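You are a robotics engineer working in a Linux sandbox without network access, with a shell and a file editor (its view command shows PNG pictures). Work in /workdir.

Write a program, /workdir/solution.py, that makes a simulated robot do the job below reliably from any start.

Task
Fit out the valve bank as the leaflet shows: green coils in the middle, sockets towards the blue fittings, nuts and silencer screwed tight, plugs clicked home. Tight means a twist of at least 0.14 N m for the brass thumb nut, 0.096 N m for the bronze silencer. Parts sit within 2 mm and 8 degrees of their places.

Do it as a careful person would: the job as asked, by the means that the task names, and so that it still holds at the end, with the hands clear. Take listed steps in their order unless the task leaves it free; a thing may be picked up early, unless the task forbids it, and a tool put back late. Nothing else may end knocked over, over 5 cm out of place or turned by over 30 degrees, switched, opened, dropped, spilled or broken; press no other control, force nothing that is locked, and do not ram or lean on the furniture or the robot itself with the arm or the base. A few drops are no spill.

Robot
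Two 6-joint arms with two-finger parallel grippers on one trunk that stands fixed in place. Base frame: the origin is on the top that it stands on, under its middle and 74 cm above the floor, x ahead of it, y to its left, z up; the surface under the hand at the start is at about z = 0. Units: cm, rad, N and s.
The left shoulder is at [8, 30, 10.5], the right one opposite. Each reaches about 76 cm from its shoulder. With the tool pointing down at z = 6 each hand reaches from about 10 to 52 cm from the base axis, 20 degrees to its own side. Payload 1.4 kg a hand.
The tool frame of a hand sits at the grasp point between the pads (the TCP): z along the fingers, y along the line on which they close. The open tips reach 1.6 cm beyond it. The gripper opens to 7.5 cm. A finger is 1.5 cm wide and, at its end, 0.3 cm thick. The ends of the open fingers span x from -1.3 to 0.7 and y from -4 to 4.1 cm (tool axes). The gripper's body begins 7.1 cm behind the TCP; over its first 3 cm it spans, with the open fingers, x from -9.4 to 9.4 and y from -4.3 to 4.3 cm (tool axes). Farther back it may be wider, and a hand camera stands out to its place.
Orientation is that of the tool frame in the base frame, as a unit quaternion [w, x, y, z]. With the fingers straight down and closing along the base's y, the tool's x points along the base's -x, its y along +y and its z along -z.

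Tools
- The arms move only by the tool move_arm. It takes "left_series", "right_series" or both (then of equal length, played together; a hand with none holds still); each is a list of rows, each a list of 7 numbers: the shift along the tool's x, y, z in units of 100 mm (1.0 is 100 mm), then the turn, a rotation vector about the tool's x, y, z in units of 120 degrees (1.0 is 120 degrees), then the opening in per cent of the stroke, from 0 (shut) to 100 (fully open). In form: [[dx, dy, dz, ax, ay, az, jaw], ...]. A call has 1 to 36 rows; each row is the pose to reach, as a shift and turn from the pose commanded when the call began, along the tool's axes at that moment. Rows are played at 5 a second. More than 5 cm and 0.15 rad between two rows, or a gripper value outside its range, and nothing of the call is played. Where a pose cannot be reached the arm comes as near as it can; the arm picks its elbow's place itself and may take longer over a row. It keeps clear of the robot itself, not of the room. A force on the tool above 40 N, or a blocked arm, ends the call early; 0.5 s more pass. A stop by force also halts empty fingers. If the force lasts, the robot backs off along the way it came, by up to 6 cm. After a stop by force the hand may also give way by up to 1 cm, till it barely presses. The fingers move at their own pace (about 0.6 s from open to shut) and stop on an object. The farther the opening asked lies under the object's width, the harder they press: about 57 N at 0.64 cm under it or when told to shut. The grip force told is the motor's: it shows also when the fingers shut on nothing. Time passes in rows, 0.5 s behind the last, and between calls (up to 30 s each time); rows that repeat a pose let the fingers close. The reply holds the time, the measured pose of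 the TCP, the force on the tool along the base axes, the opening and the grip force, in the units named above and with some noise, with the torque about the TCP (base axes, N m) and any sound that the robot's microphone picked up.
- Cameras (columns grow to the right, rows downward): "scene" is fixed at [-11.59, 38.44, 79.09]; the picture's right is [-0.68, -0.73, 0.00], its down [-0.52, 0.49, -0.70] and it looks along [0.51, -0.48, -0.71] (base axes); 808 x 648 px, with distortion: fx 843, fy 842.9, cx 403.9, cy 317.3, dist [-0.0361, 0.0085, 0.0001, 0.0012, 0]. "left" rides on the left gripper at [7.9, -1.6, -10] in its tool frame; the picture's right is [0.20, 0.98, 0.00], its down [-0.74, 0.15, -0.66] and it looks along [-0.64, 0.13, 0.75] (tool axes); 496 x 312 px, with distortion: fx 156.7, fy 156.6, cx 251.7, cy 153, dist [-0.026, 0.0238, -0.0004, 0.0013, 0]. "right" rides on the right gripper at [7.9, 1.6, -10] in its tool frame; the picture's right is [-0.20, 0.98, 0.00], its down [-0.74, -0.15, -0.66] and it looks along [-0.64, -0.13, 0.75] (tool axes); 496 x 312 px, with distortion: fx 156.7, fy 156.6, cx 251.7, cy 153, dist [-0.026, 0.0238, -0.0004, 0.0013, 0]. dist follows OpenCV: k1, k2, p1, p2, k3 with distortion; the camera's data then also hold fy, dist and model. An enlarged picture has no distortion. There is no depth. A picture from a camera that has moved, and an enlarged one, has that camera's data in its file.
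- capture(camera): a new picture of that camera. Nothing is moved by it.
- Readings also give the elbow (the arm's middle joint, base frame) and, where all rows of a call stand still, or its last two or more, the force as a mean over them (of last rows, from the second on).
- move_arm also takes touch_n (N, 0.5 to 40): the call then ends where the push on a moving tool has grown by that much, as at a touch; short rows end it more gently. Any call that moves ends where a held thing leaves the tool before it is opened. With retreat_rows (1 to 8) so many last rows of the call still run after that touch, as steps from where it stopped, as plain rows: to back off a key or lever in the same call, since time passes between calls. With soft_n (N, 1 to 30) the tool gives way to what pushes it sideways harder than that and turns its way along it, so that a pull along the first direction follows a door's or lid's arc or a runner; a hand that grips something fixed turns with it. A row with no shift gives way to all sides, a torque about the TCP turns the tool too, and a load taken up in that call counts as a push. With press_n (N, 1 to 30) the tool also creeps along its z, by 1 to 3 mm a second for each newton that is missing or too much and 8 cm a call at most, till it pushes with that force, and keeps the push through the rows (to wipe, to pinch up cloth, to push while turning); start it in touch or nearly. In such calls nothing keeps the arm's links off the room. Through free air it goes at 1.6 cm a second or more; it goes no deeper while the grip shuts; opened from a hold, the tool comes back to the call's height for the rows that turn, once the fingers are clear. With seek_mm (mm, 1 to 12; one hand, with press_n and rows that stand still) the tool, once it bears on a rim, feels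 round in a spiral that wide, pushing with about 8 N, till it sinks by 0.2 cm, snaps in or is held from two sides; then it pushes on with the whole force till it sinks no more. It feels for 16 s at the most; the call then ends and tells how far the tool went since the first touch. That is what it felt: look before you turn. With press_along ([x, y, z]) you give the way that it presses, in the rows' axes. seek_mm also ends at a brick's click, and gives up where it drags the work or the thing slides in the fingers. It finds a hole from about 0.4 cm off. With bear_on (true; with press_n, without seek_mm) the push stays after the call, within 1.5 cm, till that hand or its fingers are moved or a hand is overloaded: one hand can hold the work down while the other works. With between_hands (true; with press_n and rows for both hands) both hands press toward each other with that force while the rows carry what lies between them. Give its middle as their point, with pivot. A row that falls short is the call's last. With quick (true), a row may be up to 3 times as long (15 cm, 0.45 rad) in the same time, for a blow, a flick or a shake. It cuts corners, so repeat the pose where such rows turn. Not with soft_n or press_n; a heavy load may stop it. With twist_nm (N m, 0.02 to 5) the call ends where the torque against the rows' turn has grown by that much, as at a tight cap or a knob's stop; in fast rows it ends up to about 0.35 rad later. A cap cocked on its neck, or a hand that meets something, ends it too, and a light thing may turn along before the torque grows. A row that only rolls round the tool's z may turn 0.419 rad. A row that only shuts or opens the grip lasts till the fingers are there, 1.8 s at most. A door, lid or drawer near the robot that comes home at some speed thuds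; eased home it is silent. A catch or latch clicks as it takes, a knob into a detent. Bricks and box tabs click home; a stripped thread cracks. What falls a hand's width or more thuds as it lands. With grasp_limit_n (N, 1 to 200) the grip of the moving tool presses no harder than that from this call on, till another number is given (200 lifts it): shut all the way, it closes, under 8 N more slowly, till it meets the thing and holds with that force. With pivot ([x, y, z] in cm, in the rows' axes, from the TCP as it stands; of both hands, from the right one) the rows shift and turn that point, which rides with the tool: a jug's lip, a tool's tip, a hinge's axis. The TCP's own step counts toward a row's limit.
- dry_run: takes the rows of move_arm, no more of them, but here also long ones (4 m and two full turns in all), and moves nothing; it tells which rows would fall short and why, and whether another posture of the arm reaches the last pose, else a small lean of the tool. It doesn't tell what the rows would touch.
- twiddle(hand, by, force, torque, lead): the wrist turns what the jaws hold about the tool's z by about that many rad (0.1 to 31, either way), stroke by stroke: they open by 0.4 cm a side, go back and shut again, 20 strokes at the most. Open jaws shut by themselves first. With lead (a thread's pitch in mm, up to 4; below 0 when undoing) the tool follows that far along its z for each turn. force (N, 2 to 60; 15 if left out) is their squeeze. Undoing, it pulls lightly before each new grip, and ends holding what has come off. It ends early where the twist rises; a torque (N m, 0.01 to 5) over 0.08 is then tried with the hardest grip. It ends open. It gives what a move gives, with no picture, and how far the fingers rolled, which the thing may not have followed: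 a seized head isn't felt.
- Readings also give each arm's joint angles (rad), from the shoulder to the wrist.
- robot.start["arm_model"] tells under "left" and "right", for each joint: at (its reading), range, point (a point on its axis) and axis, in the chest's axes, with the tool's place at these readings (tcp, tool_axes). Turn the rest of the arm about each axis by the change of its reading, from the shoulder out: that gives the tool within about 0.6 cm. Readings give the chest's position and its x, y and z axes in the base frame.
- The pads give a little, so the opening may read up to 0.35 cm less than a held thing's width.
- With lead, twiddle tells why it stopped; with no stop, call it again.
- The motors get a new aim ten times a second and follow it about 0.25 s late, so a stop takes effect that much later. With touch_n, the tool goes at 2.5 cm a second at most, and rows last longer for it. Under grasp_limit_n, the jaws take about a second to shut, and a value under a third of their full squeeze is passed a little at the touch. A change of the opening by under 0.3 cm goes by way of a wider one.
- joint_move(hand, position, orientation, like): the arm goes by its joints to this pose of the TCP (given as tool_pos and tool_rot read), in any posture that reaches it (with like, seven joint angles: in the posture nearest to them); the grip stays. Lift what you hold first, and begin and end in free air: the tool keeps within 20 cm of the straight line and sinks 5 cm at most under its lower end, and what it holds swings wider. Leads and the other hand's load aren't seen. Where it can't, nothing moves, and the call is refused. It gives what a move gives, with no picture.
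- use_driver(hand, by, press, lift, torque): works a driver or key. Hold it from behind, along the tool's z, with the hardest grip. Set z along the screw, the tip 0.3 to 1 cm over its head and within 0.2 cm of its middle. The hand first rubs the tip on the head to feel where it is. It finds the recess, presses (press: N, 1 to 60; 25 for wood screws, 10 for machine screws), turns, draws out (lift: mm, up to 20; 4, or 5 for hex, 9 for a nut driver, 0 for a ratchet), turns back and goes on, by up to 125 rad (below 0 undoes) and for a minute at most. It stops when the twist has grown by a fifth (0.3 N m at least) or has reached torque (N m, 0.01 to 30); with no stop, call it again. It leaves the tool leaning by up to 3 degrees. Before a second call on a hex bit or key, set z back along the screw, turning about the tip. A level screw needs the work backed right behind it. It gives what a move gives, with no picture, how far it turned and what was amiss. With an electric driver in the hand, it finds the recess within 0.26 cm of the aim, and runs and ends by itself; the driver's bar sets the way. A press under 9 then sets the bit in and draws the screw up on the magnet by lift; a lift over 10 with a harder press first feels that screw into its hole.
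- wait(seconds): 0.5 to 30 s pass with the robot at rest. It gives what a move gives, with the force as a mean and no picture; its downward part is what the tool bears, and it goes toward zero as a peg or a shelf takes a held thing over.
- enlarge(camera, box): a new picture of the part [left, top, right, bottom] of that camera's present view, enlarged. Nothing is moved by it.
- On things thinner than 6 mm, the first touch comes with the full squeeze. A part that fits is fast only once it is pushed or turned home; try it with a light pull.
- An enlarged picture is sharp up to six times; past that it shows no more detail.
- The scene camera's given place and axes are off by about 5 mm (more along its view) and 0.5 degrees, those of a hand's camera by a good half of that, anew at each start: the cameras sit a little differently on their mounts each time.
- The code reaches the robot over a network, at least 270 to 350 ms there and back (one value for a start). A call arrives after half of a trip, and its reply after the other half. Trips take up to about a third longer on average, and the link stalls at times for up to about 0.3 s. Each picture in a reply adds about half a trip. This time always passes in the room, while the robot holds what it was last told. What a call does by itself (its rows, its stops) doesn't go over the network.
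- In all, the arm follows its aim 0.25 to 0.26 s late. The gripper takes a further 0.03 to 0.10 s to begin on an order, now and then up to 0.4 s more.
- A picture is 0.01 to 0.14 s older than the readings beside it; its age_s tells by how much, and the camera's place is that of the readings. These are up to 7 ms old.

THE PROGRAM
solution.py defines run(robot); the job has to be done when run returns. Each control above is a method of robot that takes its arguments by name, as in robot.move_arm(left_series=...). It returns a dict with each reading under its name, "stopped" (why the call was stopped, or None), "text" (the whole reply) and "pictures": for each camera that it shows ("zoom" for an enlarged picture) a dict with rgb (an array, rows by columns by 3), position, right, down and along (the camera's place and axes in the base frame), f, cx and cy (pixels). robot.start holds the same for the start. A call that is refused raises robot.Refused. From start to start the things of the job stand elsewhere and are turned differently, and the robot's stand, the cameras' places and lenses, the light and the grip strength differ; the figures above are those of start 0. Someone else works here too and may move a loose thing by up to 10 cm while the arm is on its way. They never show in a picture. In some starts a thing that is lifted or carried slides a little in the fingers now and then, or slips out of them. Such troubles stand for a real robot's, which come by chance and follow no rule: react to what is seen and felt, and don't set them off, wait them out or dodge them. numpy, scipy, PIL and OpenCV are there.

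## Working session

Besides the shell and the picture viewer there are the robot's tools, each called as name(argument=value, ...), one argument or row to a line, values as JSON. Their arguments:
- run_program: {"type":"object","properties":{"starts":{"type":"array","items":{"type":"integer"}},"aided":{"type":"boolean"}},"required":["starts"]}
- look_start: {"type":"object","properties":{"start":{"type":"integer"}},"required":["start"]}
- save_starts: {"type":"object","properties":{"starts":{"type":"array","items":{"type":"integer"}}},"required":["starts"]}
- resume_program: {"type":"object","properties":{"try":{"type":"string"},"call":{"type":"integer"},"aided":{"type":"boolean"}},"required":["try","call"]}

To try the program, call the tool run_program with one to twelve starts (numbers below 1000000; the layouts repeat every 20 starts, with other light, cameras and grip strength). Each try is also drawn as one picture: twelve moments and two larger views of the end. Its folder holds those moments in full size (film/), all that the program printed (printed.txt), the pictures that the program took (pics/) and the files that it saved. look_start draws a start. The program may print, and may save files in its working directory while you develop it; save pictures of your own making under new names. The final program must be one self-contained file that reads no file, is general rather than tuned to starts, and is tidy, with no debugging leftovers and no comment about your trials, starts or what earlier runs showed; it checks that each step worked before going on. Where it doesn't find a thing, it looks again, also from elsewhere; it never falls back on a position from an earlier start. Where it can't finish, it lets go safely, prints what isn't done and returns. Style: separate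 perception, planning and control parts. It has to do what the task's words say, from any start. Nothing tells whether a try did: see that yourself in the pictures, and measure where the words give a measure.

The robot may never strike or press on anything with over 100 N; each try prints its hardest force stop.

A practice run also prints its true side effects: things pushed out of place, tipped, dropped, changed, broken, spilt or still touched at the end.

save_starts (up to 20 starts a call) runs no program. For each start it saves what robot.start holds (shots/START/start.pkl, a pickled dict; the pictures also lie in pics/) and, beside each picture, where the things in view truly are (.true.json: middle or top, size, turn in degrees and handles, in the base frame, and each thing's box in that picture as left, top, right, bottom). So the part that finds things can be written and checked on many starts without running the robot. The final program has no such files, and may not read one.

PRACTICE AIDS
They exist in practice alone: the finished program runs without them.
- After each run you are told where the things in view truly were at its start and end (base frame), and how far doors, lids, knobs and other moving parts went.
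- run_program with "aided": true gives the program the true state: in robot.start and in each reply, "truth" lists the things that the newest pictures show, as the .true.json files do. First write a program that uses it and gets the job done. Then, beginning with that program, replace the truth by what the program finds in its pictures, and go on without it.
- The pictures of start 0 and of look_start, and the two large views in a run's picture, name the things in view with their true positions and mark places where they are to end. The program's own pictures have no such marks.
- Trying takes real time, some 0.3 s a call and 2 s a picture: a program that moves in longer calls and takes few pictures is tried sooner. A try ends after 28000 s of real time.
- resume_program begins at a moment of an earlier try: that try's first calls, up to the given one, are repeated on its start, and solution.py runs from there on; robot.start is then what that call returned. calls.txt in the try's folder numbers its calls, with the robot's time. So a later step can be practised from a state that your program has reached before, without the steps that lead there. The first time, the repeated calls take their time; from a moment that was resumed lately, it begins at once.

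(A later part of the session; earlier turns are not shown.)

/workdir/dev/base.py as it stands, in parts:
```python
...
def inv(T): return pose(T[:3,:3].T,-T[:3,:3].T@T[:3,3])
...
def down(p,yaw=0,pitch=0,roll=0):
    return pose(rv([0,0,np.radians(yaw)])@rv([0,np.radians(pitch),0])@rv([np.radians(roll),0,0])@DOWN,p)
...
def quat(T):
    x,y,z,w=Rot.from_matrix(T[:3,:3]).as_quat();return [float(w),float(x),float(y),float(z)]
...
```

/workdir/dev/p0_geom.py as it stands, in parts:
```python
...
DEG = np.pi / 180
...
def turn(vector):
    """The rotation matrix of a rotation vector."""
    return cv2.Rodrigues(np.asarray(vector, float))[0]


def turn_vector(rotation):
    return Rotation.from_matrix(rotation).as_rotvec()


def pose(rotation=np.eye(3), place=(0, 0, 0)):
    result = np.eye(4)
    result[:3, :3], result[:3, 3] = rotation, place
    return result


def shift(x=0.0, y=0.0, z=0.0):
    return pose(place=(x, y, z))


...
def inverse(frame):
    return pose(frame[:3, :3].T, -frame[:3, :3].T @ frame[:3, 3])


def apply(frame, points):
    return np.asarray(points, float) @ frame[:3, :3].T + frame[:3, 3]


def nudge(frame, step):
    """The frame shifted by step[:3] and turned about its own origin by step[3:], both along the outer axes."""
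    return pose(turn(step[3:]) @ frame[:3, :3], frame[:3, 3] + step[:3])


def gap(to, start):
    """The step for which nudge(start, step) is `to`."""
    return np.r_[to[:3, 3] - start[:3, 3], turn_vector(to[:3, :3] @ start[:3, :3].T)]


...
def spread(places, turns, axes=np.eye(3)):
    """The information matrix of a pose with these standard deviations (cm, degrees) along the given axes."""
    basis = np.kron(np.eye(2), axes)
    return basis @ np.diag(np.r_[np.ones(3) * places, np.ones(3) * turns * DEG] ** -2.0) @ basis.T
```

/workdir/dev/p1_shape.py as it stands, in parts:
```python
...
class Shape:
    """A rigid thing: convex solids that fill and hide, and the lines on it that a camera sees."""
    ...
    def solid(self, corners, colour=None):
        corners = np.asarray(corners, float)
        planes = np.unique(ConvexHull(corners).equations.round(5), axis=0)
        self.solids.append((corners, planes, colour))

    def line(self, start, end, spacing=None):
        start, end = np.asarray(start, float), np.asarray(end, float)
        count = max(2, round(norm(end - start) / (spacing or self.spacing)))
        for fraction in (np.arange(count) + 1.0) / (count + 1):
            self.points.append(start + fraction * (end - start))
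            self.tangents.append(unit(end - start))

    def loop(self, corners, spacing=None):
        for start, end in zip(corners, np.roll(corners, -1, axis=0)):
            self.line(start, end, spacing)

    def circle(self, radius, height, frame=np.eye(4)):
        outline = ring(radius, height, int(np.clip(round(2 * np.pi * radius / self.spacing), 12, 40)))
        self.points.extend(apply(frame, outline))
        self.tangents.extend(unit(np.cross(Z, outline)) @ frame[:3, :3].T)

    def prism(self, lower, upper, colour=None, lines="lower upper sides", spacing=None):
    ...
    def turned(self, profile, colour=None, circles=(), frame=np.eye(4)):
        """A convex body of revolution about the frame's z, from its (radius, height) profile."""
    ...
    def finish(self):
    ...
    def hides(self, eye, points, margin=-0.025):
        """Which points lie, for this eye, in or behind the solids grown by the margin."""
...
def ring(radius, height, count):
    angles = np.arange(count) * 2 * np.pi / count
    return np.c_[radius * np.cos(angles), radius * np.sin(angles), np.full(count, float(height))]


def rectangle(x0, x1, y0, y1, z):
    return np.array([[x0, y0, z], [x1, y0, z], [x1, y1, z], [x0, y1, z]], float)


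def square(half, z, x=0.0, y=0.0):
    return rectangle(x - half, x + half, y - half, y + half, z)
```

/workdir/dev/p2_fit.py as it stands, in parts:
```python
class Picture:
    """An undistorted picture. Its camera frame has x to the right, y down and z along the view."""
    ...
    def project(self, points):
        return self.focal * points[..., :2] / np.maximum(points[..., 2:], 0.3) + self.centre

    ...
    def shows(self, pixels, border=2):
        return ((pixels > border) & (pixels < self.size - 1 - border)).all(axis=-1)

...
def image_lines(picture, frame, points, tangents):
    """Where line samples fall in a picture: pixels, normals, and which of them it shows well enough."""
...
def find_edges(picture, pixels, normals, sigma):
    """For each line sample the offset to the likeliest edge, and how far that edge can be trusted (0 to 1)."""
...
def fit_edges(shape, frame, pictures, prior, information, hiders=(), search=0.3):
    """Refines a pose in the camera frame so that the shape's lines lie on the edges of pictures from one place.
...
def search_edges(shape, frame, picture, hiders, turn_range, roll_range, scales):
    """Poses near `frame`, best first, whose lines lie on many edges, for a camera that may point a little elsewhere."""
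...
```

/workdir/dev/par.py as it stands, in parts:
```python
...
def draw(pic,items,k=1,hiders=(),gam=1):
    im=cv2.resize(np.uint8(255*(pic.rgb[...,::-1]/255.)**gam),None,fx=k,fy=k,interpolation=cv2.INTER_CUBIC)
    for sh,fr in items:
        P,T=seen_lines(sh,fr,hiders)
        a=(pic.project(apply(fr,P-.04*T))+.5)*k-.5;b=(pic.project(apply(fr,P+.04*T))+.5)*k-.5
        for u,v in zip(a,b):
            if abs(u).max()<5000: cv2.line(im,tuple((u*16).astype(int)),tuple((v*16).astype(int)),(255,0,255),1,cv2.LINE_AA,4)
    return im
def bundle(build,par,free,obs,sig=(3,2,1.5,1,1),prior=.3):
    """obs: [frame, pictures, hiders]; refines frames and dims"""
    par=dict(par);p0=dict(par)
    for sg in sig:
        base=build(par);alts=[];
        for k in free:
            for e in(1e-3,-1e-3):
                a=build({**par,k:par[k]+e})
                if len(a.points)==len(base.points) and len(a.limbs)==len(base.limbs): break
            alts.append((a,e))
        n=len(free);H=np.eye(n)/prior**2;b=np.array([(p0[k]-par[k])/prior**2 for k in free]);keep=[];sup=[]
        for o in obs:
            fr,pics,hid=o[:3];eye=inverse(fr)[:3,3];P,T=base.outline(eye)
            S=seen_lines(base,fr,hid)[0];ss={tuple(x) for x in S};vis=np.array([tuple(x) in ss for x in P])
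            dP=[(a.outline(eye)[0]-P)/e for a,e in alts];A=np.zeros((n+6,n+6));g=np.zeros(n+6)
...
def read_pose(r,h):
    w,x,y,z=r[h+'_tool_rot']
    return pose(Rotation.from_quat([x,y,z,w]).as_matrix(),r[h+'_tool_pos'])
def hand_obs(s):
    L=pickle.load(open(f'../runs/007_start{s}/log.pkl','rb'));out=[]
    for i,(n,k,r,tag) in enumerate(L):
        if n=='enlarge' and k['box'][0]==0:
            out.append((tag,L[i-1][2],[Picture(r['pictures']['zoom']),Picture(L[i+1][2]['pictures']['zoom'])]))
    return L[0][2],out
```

View /workdir/v/a.png

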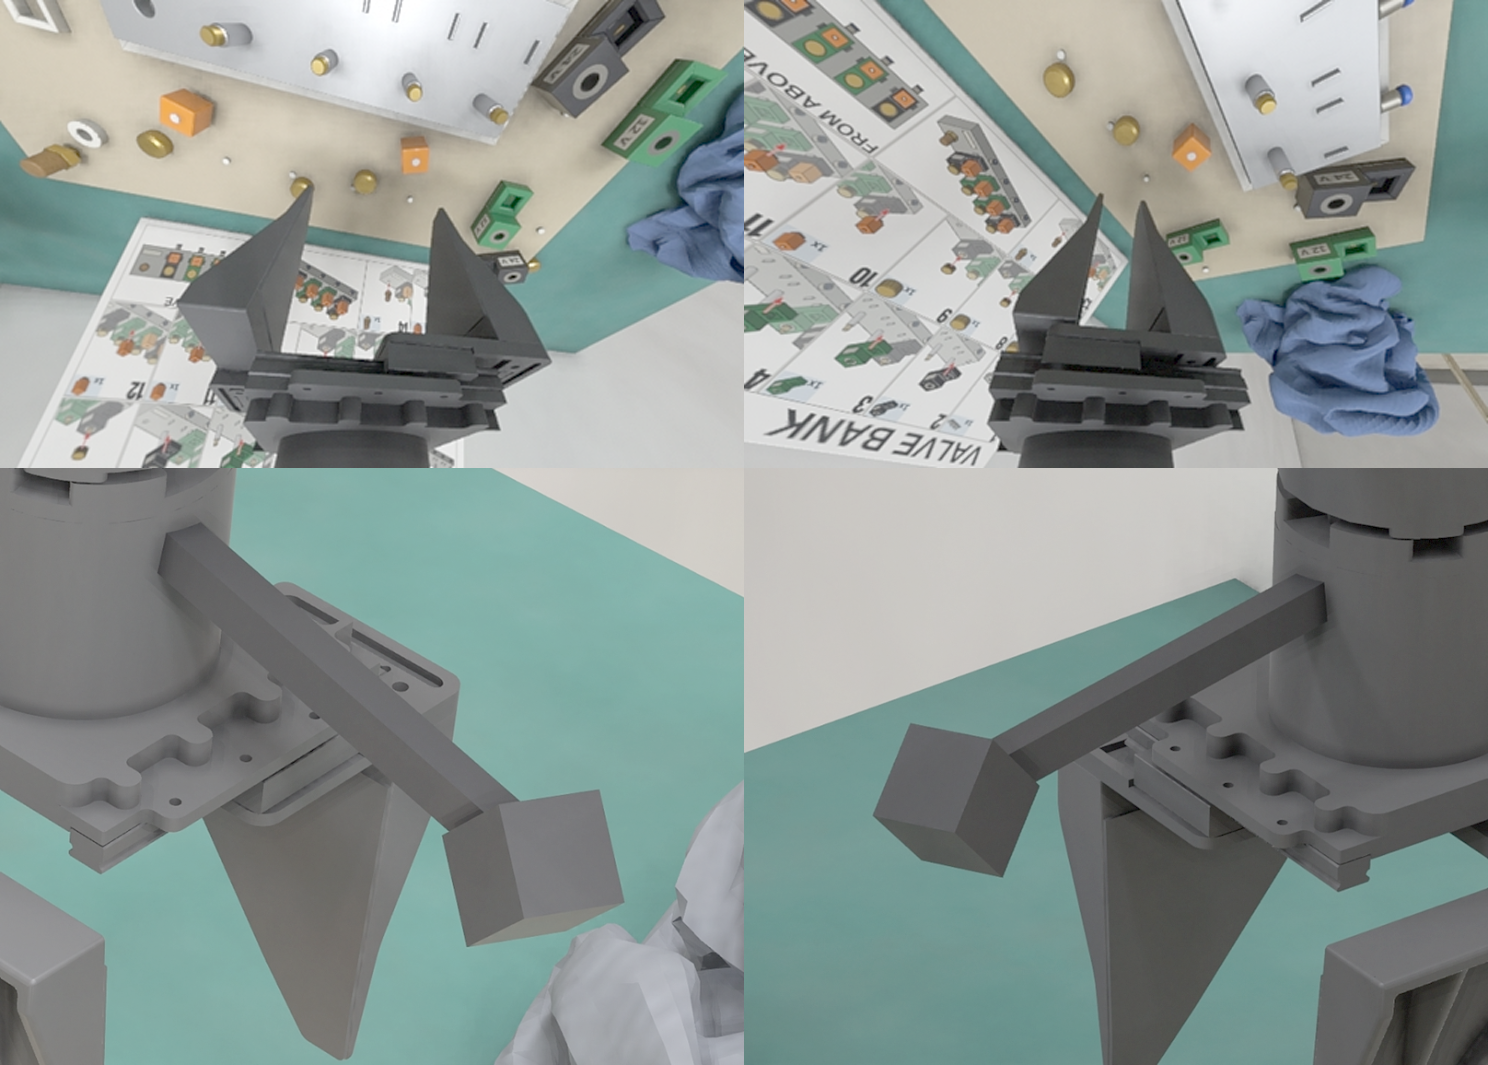

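```bash
cd /workdir/dev; export OPENBLAS_NUM_THREADS=1; cat >> par.py <<'E'
FIN=dict(xf=.7,xt=.7,tip=1.6,xb=-.6,xw=-5.0,top=-6.2,t0=.3,t1=.9,z1=-1.8,t2=2.5,y0=0,y2=0)
def fingers(p,w):
    g=type('P',(),p);s=Shape(.2)
    for k in(-1,1):
        def lev(z,t):
            a=(g.tip-z)/(g.tip-g.top);xf=g.xf+a*(g.xt-g.xf);xb=g.xb+a*(g.xw-g.xb);y=w/2+g.y0+a*g.y2
            return np.array([[xf,k*y,z],[xf,k*(y+t),z],[xb,k*(y+t),z],[xb,k*y,z]])
        A,B,C=lev(g.tip,g.t0),lev(g.z1,g.t1),lev(g.top,g.t2)
        s.prism(A,B,None,'sides',.25);s.prism(B,C,None,'sides',.3);s.loop(A,.11);s.line(C[0],C[1],.3)
    return s.finish()
def nominal_mount(h):
    k=1 if h=='left' else -1
    return pose(Rotation.from_matrix(np.array([[.2*k,.98,0],[-.74,.15*k,-.66],[-.64,.13*k,.75]]).T).as_matrix(),[7.9,-1.6*k,-10])
E
cat > an8.py <<'E'
from par import *
from scipy.optimize import least_squares
G=[]
for s in(8,9,14):
  st,ob=hand_obs(s)
  for h in('left','right'):
    o=[x for x in ob if x[0]==h][:12];ms=[inverse(read_pose(r,h))@p[0].camera for _,r,p in o];m=nudge(ms[0],np.mean([gap(x,ms[0]) for x in ms],0))
    print(s,h,m[:3,3],turn_vector(m[:3,:3]),sorted({round(r[h+'_gripper_width'],2) for _,r,p in o}))
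    G.append([inverse(m),inverse(m),[(r[h+'_gripper_width'],p) for _,r,p in o]])
par=dict(FIN);free=[k for k in FIN if k not in('y0',)]
for sg in(8,6,4,3,2,1.5,1,1,1):
    n=len(free);H=np.diag([1/(.03 if k in('tip','xf') else .5)**2 for k in free]);b=H@np.array([FIN[k]-par[k] for k in free]);keep=[];sup=[];cache={}
    for g in G:
        fr=g[0];A=np.zeros((n+6,n+6));gg=np.zeros(n+6)
        for w,pics in g[2]:
            wk=round(w*4/3)*3/4
            if wk not in cache:
                base=fingers(par,wk);cache[wk]=(base,[(fingers({**par,k:par[k]+1e-5},wk).points-base.points)/1e-5 for k in free])
            base,dP=cache[wk];P,T=base.points,base.tangents;vis=~base.hides(inverse(fr)[:3,3],P)
            for pic in pics:
                px,nn,us=image_lines(pic,fr,P,T);us&=vis
                if not us.any():continue
                s_=max(1,sg*pic.focal/350)
                off,tr=find_edges(pic,px[us],nn[us],s_);pl=apply(fr,P[us]);nn=nn[us]
                sl=np.c_[nn,-np.sum(nn*pl[:,:2],1)/pl[:,2]]*pic.focal/pl[:,2:]
                J=np.c_[np.array([np.sum(sl*(d[us]@fr[:3,:3].T),1) for d in dP]).T,sl,np.cross(pl-fr[:3,3],sl)]
                wt=tr/(1+(off/(.75*s_))**2)**2*.1;A+=J.T@(J*wt[:,None]);gg+=J.T@(wt*off);sup+=list(tr*np.exp(-.5*(off/.9)**2))
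        I=spread(.25,.3);A[n:,n:]+=I;gg[n:]+=I@gap(g[1],fr)
        Ci=np.linalg.inv(A[n:,n:]);H+=A[:n,:n]-A[:n,n:]@Ci@A[n:,:n];b+=gg[:n]-A[:n,n:]@Ci@gg[n:];keep.append((Ci,A[n:,:n],gg[n:]))
    d=np.linalg.solve(H,b)
    for k,x in zip(free,d):par[k]+=x
    for g,(Ci,B,gg) in zip(G,keep): g[0]=nudge(g[0],Ci@(gg-B@d))
print(np.mean(sup),{k:round(float(v),3) for k,v in par.items()})
for g in G: e=gap(inverse(g[0]),inverse(g[1]));print(e[:3],e[3:]/DEG)
ims=[]
for gi,oi in((2,0),(3,4)):
    g=G[gi];w,pics=g[2][oi];ims.append(np.hstack([draw(p,[(fingers(par,w),g[0])],1.6,gam=.55) for p in pics]))
cv2.imwrite('../v/a.png',np.vstack(ims))
E
python3 an8.py
```

```text
8 left [  7.88  -1.66 -10.03] [-0.6  -0.49  1.3 ] [0.01, 2.2, 4.49, 7.47, 7.51]
8 right [ 7.87  1.63 -9.99] [-0.51 -0.63  1.69] [0.0, 2.18, 4.49, 7.52]
9 left [  7.88  -1.61 -10.04] [-0.6  -0.49  1.3 ] [0.0, 2.19, 4.5, 7.49, 7.5]
9 right [ 7.85  1.63 -9.99] [-0.51 -0.63  1.69] [0.03, 2.18, 4.5, 7.48, 7.5]
14 left [  7.85  -1.65 -10.02] [-0.6  -0.49  1.3 ] [0.0, 2.19, 4.53, 7.5, 7.51]
14 right [  7.88   1.62 -10.  ] [-0.52 -0.63  1.69] [0.0, 2.19, 4.51, 7.5, 7.52]
0.688211038694358 {'xf': 0.693, 'xt': 1.033, 'tip': 1.587, 'xb': -0.604, 'xw': -6.516, 'top': -6.26, 't0': 0.279, 't1': 0.644, 'z1': -1.283, 't2': 2.407, 'y0': 0.0, 'y2': 0.172}
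[ 0.08 -0.05  0.14] [ 0.28 -0.05  0.06]
[ 0.18 -0.21 -0.2 ] [-0.62  0.13  0.22]
[0.22 0.06 0.09] [ 0.08 -0.09  0.01]
[ 0.09 -0.21  0.01] [-0.32  0.1   0.04]
[ 0.24 -0.08  0.31] [ 0.17 -0.19 -0.02]
[-0.03  0.05  0.37] [-0.19  0.07 -0.2 ]
```

View /workdir/v/a.png

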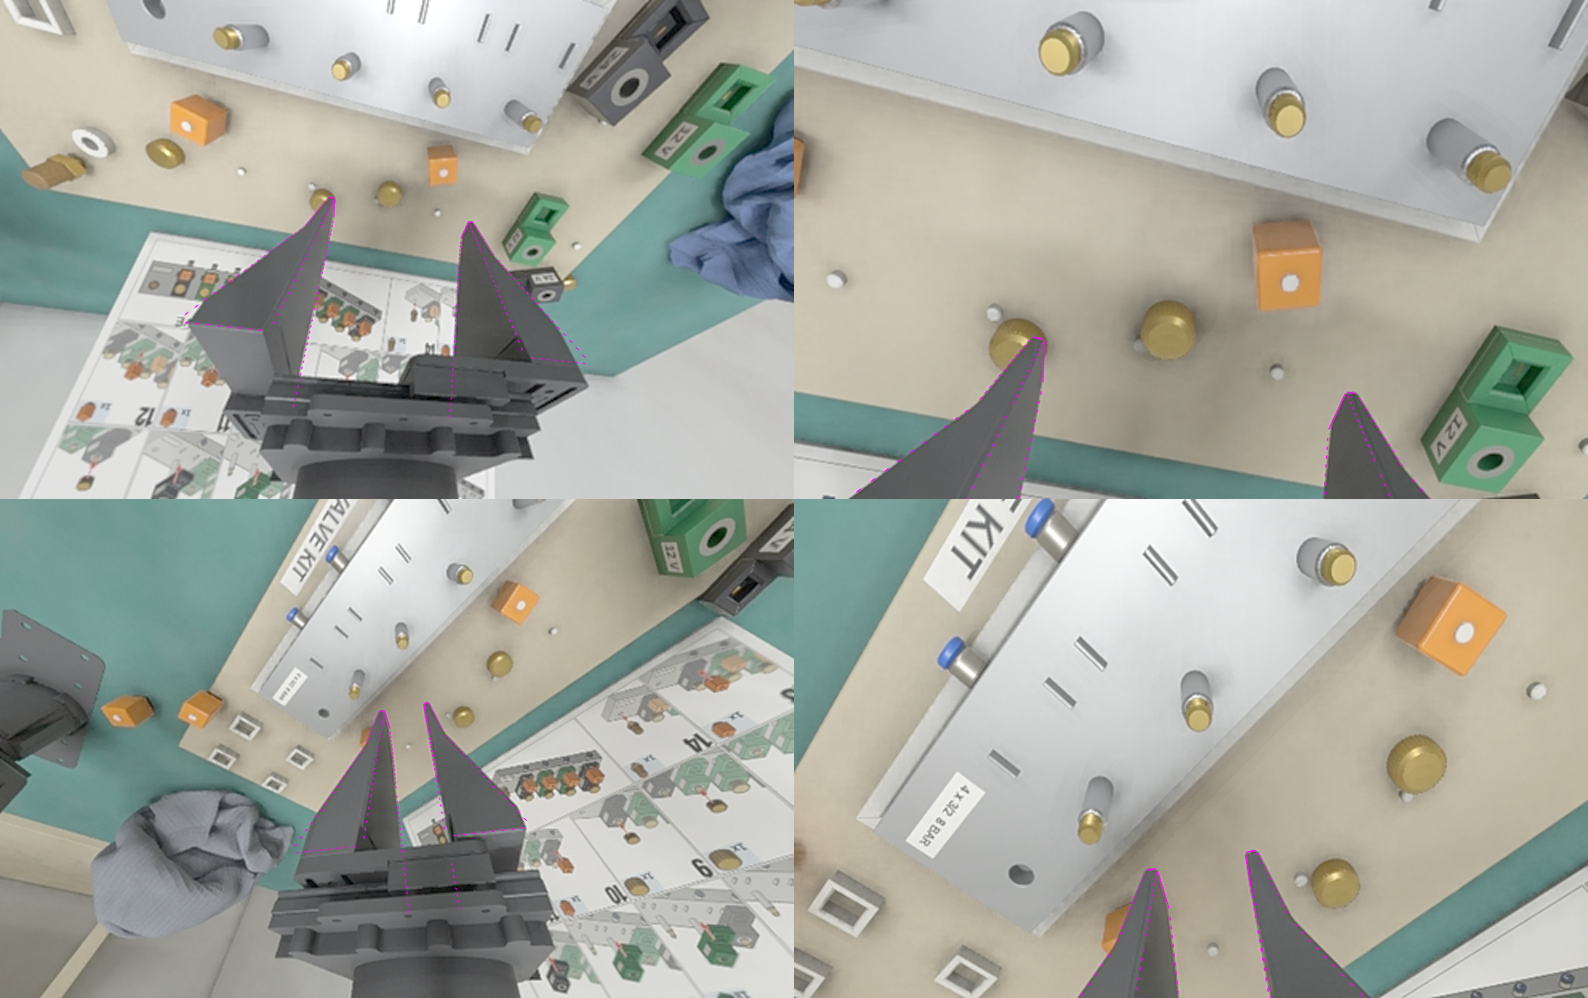

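```bash
cd /workdir/dev; export OPENBLAS_NUM_THREADS=1; cat >> par.py <<'E'
COIL=dict(hy=1.5,x0=-1.65,x1=1.6,h=3.0,rr=.93,hr=.55,sx=-3.2,sh=1.3,sy=1.5,xe=-4.8,rg=1.35,rh=1.55,pk=.8,ph=1.1,lx=1.15,l0=1.05,l1=2.05)
def coil(p):
    g=type('P',(),p);s=Shape(.2)
    s.prism(rectangle(g.x0,g.x1,-g.hy,g.hy,0),rectangle(g.x0,g.x1,-g.hy,g.hy,g.h),None)
    s.circle(g.rr,g.h);s.circle(g.hr,g.h)
    lo,up=rectangle(g.xe,g.x0,-g.sy,g.sy,0),rectangle(g.xe,g.x0,-g.sy,g.sy,g.sh);rg=square(g.rg,g.rh,g.sx);pk=square(g.pk,g.ph,g.sx);pb=square(g.pk,0,g.sx)
    for i in range(4):
        j=[i,(i+1)%4];s.solid(np.vstack([lo[j],up[j],rg[j],pk[j],pb[j]]))
    s.loop(lo);s.loop(up);s.loop(rg);s.loop(pk)
    for i in(0,3): s.line(lo[i],up[i])
    for k in(-1,1): s.loop(np.array([[-g.lx,k*g.hy,g.l0],[g.lx,k*g.hy,g.l0],[g.lx,k*g.hy,g.l1],[-g.lx,k*g.hy,g.l1]]))
    return s.finish()
PLUG=dict(hw=1.05,z0=.9,z1=3.3,sw=.75,ch=.15,cw=.6,lr=.28,top=3.4)
def plug(p):
    g=type('P',(),p);s=Shape(.16)
    s.prism(square(g.hw,g.z0),square(g.hw,g.z1));s.prism(square(g.sw,g.ch),square(g.sw,g.z0),None,'lower sides');s.prism(square(g.cw,0),square(g.sw,g.ch),None,'lower')
    s.turned([(g.lr,g.z1),(g.lr,g.top)],None,[1])
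    return s.finish()
NUT=dict(r=1.1,h=1.2,tr=.85,top=1.4,hr=.42)
def nut(p):
    g=type('P',(),p);s=Shape(.16)
    s.turned([(g.r,0),(g.r,g.h),(g.tr,g.top)],None,[0,1,2]);s.circle(g.hr,0)
    return s.finish()
SIL=dict(tr=.45,r0=.35,z0=.8,z1=1.45,hr=1.04,dr=.8,dh=3.35,d2=.7,top=3.6)
def sil(p):
    g=type('P',(),p);s=Shape(.16)
    s.turned([(g.r0,0),(g.tr,.12),(g.tr,g.z0)],None,[0]);s.prism(ring(g.hr,g.z0,6),ring(g.hr,g.z1,6));s.turned([(g.dr,g.z1),(g.dr,g.dh),(g.d2,g.top)],None,[0,2])
    return s.finish()
E
cat > an9.py <<'E'
from par import *
K={'valve coil':(coil,COIL,[-1.6,0,1.5],90),'plug':(plug,PLUG,[0,0,1.7],0),'nut':(nut,NUT,[0,0,.7],0),'silencer':(sil,SIL,[0,0,1.8],30)}
views=[]
def truth(s):
    th={}
    for c in ('scene','left','right'):
        for t in json.load(open(f'/workdir/shots/{s}/pics/000_{c}.true.json'))['things']: th[(t['name'],tuple(t['centre']))]=t
    return list(th.values())
for s in(0,15,17):
    st,o=pickle.load(open(f'../runs/006_start{s}/log.pkl','rb'))
    for n,t,z in o[:-4]: p=Picture(z);views.append((s,p,p.camera,.012))
p_,ob=pickle.load(open('man.pkl','rb'))
for s in(8,9,14):
    st,hb=hand_obs(s)
    for (h,r,pics),x in zip(hb,[x for x in ob if x[1]==s]): views.append((s,pics[1],x[5]@inverse(x[0]),.012))
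TR={s:truth(s) for s in(0,15,17,8,9,14)};out={};ims=[]
for key,(build,par,mid,y0) in K.items():
    sh=build(par);obs=[]
    for s,pic,cam,rng in views:
        for t in TR[s]:
            if not t['name'].endswith(key) or (t['tilt'] and pic.size[0]<600): continue
            c=apply(inverse(cam),t['centre']);u=pic.project(c)
            if not pic.shows(u,int(1.5*pic.focal/c[2])) or pic.focal/c[2]<17: continue
            Rs=[turn([0,0,(t['yaw']+y0)*DEG])]+([turn([0,0,t['yaw']*DEG])] if key=='silencer' else [])
            if t['tilt']: Rs=[turn([0,0,(t['yaw']+a)*DEG])@turn([0,t['tilt']*DEG,0])@turn([0,0,b*DEG]) for a in(0,90,180,270) for b in ((0,30) if key=='silencer' else (0,))]
            fs=[]
            for R in Rs:
                fr=inverse(cam)@pose(R,t['centre'])@shift(*-np.array(mid))
                if pic.size[0]>600:
                    small=Picture(dict(rgb=cv2.resize(pic.rgb,None,fx=.25,fy=.25,interpolation=cv2.INTER_AREA),f=pic.focal/4,cx=pic.centre[0]/4-.375,cy=pic.centre[1]/4-.375,right=X,down=Y,along=Z,position=X))
                    cs=search_edges(sh,fr,small,(),.025,0,(0,))
                    if not cs: continue
                    fr=cs[0]
                I=spread([.5,.5,.2],1);fs.append((fit_edges(sh,fr,[pic],fr,I,(),.12),fr,I))
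            if not fs: continue
            f,fr,I=max(fs,key=lambda f:f[0].support)
            if f.support>.2: obs.append([f.frame,[pic],(),fr,I])
    print(key,len(obs),sum(o[1][0].size[0]>600 for o in obs))
    out[key]=bundle(build,par,list(par),obs,sig=(4,3,2,2,1.5,1,1),prior=.1)
    for o in [o for o in obs if o[1][0].size[0]>600][::2][:4]:
        im=draw(o[1][0],[(build(out[key]),o[0])],gam=.7);u=o[1][0].project(apply(o[0],mid));w=400 if key=='valve coil' else 260
        ims.append(cv2.resize(cv2.getRectSubPix(im,(w,w),tuple(map(float,u))),(400,400)))
ims+= [ims[0]*0]*(-len(ims)%4)
cv2.imwrite('../v/a.png',np.vstack([np.hstack(ims[i:i+4]) for i in range(0,len(ims),4)]))
E
python3 an9.py
```

```text
valve coil 17 8
support 0.74 hy=1.478 x0=-1.695 x1=1.656 h=2.960 rr=0.945 hr=0.546 sx=-3.211 sh=1.342 sy=1.495 xe=-4.695 rg=1.431 rh=1.437 pk=0.770 ph=1.208 lx=1.190 l0=1.019 l1=1.951
plug 31 7
support 0.83 hw=1.007 z0=0.840 z1=3.362 sw=0.735 ch=0.232 cw=0.518 lr=0.283 top=3.547
nut 29 5
support 0.66 r=1.077 h=1.083 tr=0.832 top=1.442 hr=0.439
silencer 7 3Traceback (most recent call last):
  File "/workdir/dev/an9.py", line 39, in <module>
    out[key]=bundle(build,par,list(par),obs,sig=(4,3,2,2,1.5,1,1),prior=.1)
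             ~~~~~~^^^^^^^^^^^^^^^^^^^^^^^^^^^^^^^^^^^^^^^^^^^^^^^^^^^^^^^^
  File "/workdir/dev/par.py", line 50, in bundle
    dP=[(a.outline(eye)[0]-P)/e for a,e in alts];A=np.zeros((n+6,n+6));g=np.zeros(n+6)
         ~~~~~~~~~~~~~~~~~^~
ValueError: operands could not be broadcast together with shapes (200,3) (204,3) 
```

View /workdir/v/a.png

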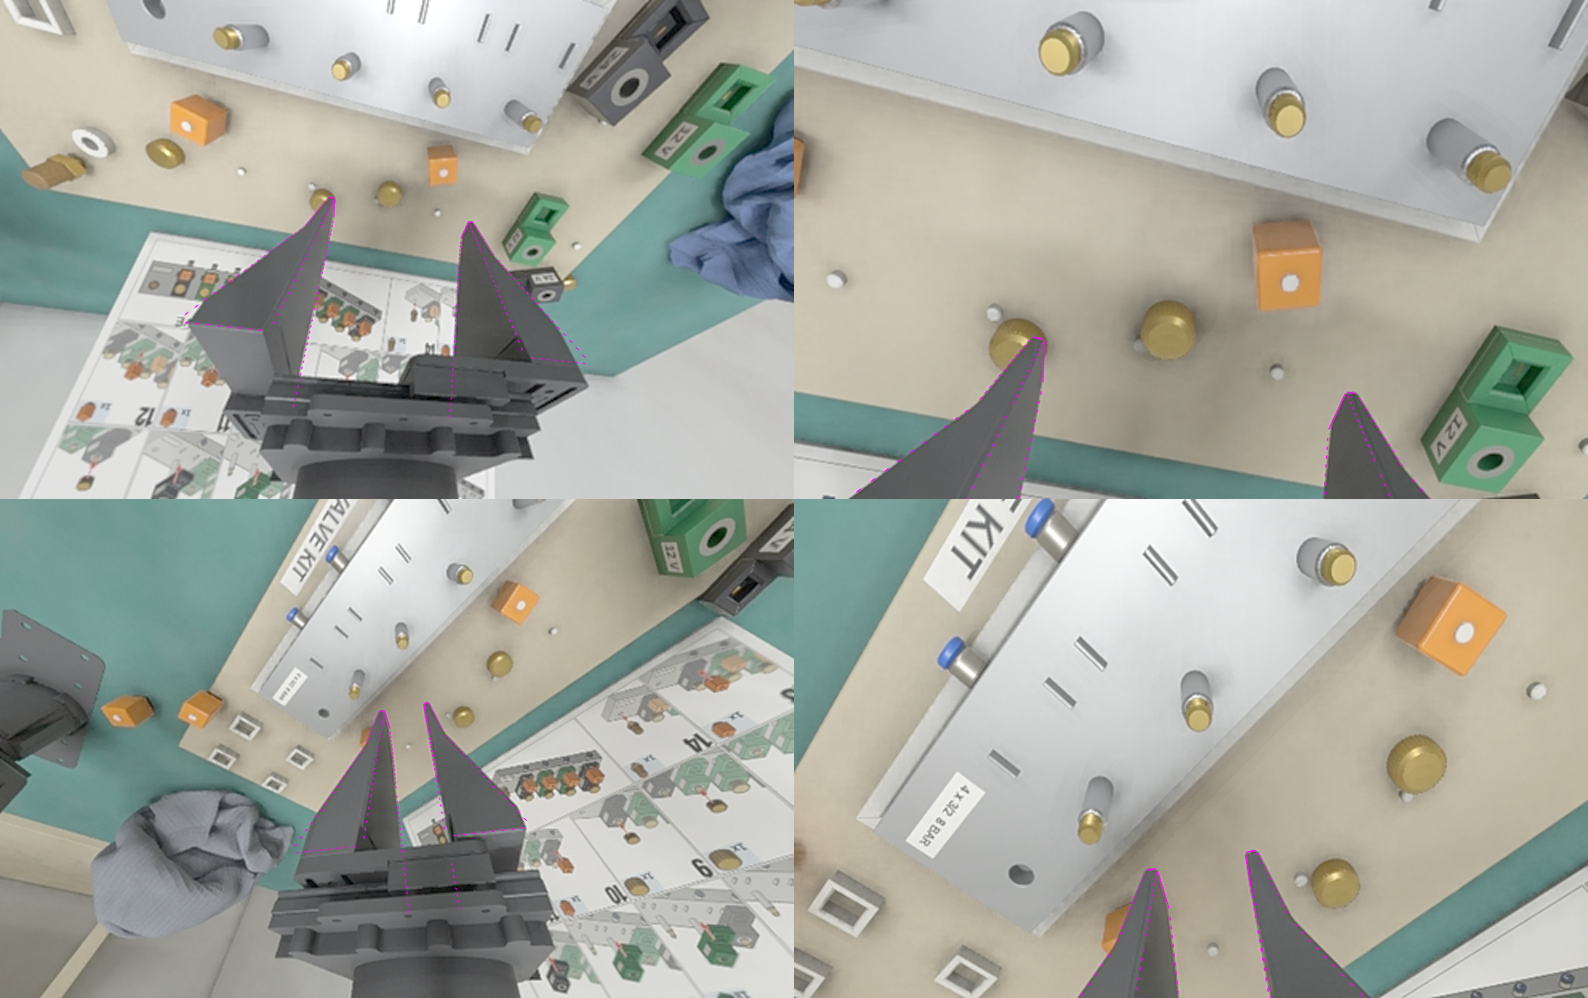

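```bash
cd /workdir/dev; export OPENBLAS_NUM_THREADS=1; sed -i 's/SIL=dict(tr=.45,r0=.35,z0=.8,z1=1.45,hr=1.04/SIL=dict(tr=.45,r0=.35,z0=.81,z1=1.45,hr=1.03/; s/for e in(1e-3,-1e-3)/for e in(1e-5,-1e-5)/' par.py; python3 an9.py | tail -2
```

```text
silencer 7 3
support 0.73 tr=0.478 r0=0.390 z0=0.792 z1=1.634 hr=1.040 dr=0.820 dh=3.350? d2=0.758 top=3.511
```

View /workdir/v/a.png

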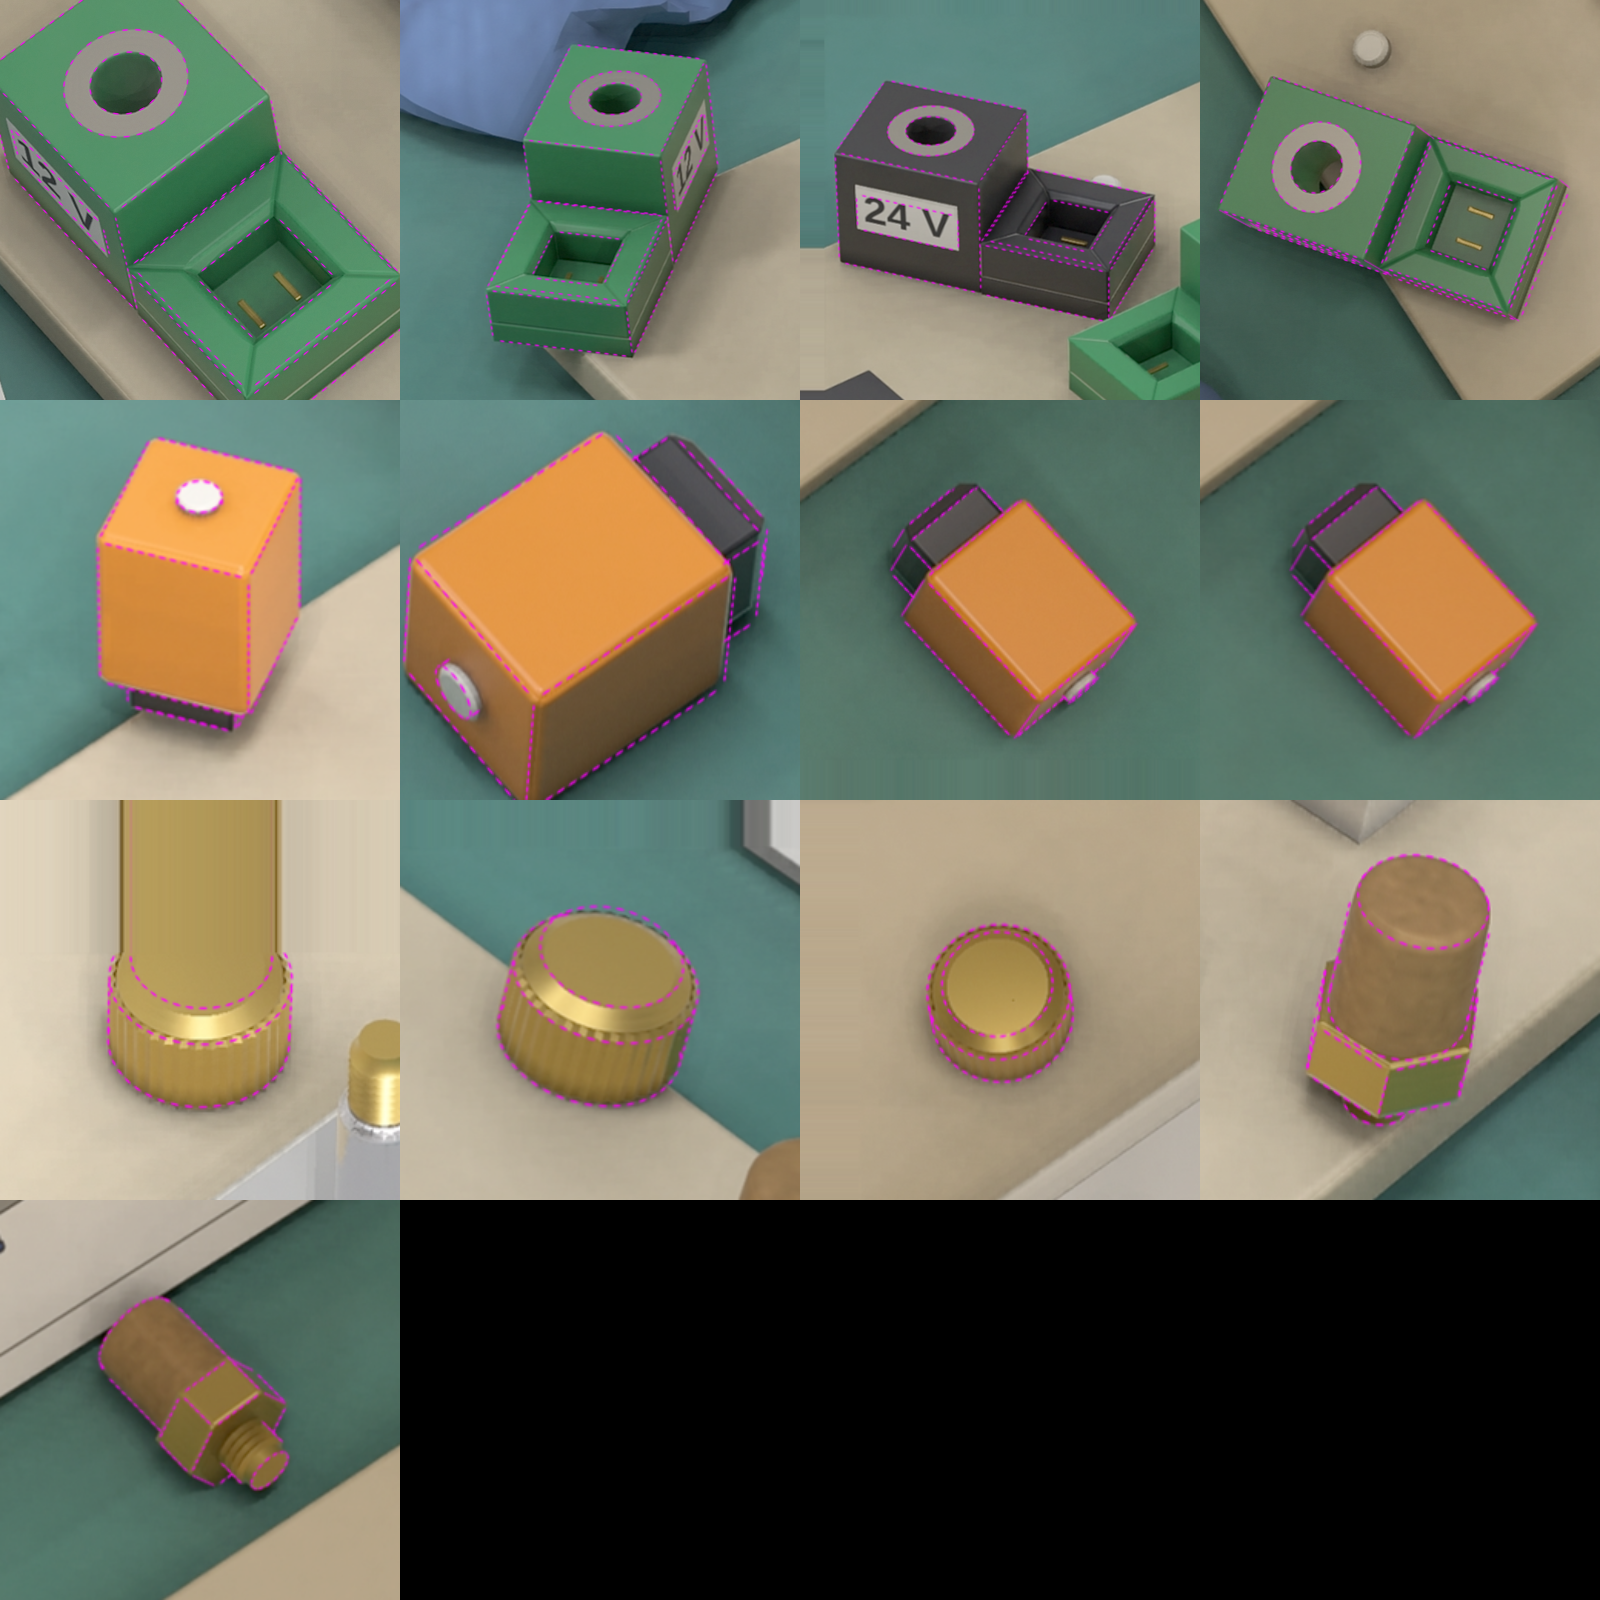

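```bash
cd /workdir/dev; cat > ex4.py <<'E'
import json
def proj(p,X):
    d=np.asarray(X,float)-p['position'];z=d@p['along']
    return np.array([p['cx']+p['f']*(d@p['right'])/z,p['cy']+p['f']*(d@p['down'])/z]),z
def run(robot):
    out=[];truth={}
    def note(r):
        for t in r.get('truth',[]): truth[(t['name'],tuple(np.round(t['centre'])))]=t
    note(robot.start)
    sc=robot.enlarge(camera='scene',box=[0,0,808,648])['pictures']['zoom']
    T=list(truth.values())
    b=[t for t in T if t['name']=='valve board'] 
    c=np.array(b[0]['centre']) if b else np.array([t for t in T if 'grey work' in t['name']][0]['centre'])+[2.1,44.6,0]
    for h,s in(('left',1),('right',-1)):
        for k,P in enumerate((down([35,s*28,16],0,-10),down([c[0]-2,c[1]+s*17,14],0,-5),down([c[0]-14,c[1]+s*17,15.5],0,-3))):
            try: r=robot.joint_move(hand=h,position=[float(x) for x in P[:3,3]],orientation=quat(P))
            except robot.Refused as e: print(h,k,'refused');continue
            w=robot.enlarge(camera=h,box=[0,0,496,312]);note(w);w=w['pictures']['zoom'];zs=[];done=[]
            for t in list(truth.values()):
                if k==0 or 'work' in t['name'] or t['name'].startswith('valve') or (t['centre'][1]-c[1])*s<0 or (t['centre'][0]>c[0]-3)!=(k==1):continue
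                u,z=proj(w,t['centre'])
                if z<1 or not(0<u[0]<496 and 0<u[1]<312):continue
                hw=max(42,156*8/z);hh=hw*312/496;u=np.clip(u,[hw,hh],[496-hw,312-hh])
                zs.append(robot.enlarge(camera=h,box=[int(u[0]-hw),int(u[1]-hh),int(u[0]+hw),int(u[1]+hh)])['pictures']['zoom'])
            out.append((h,r,w,zs))
    st=dict(robot.start);st.pop('pictures')
    pickle.dump((st,sc,c,list(truth.values()),out),open('log.pkl','wb'))
E
cat base.py ex4.py > ../solution.py
```

```text
(no output)
```

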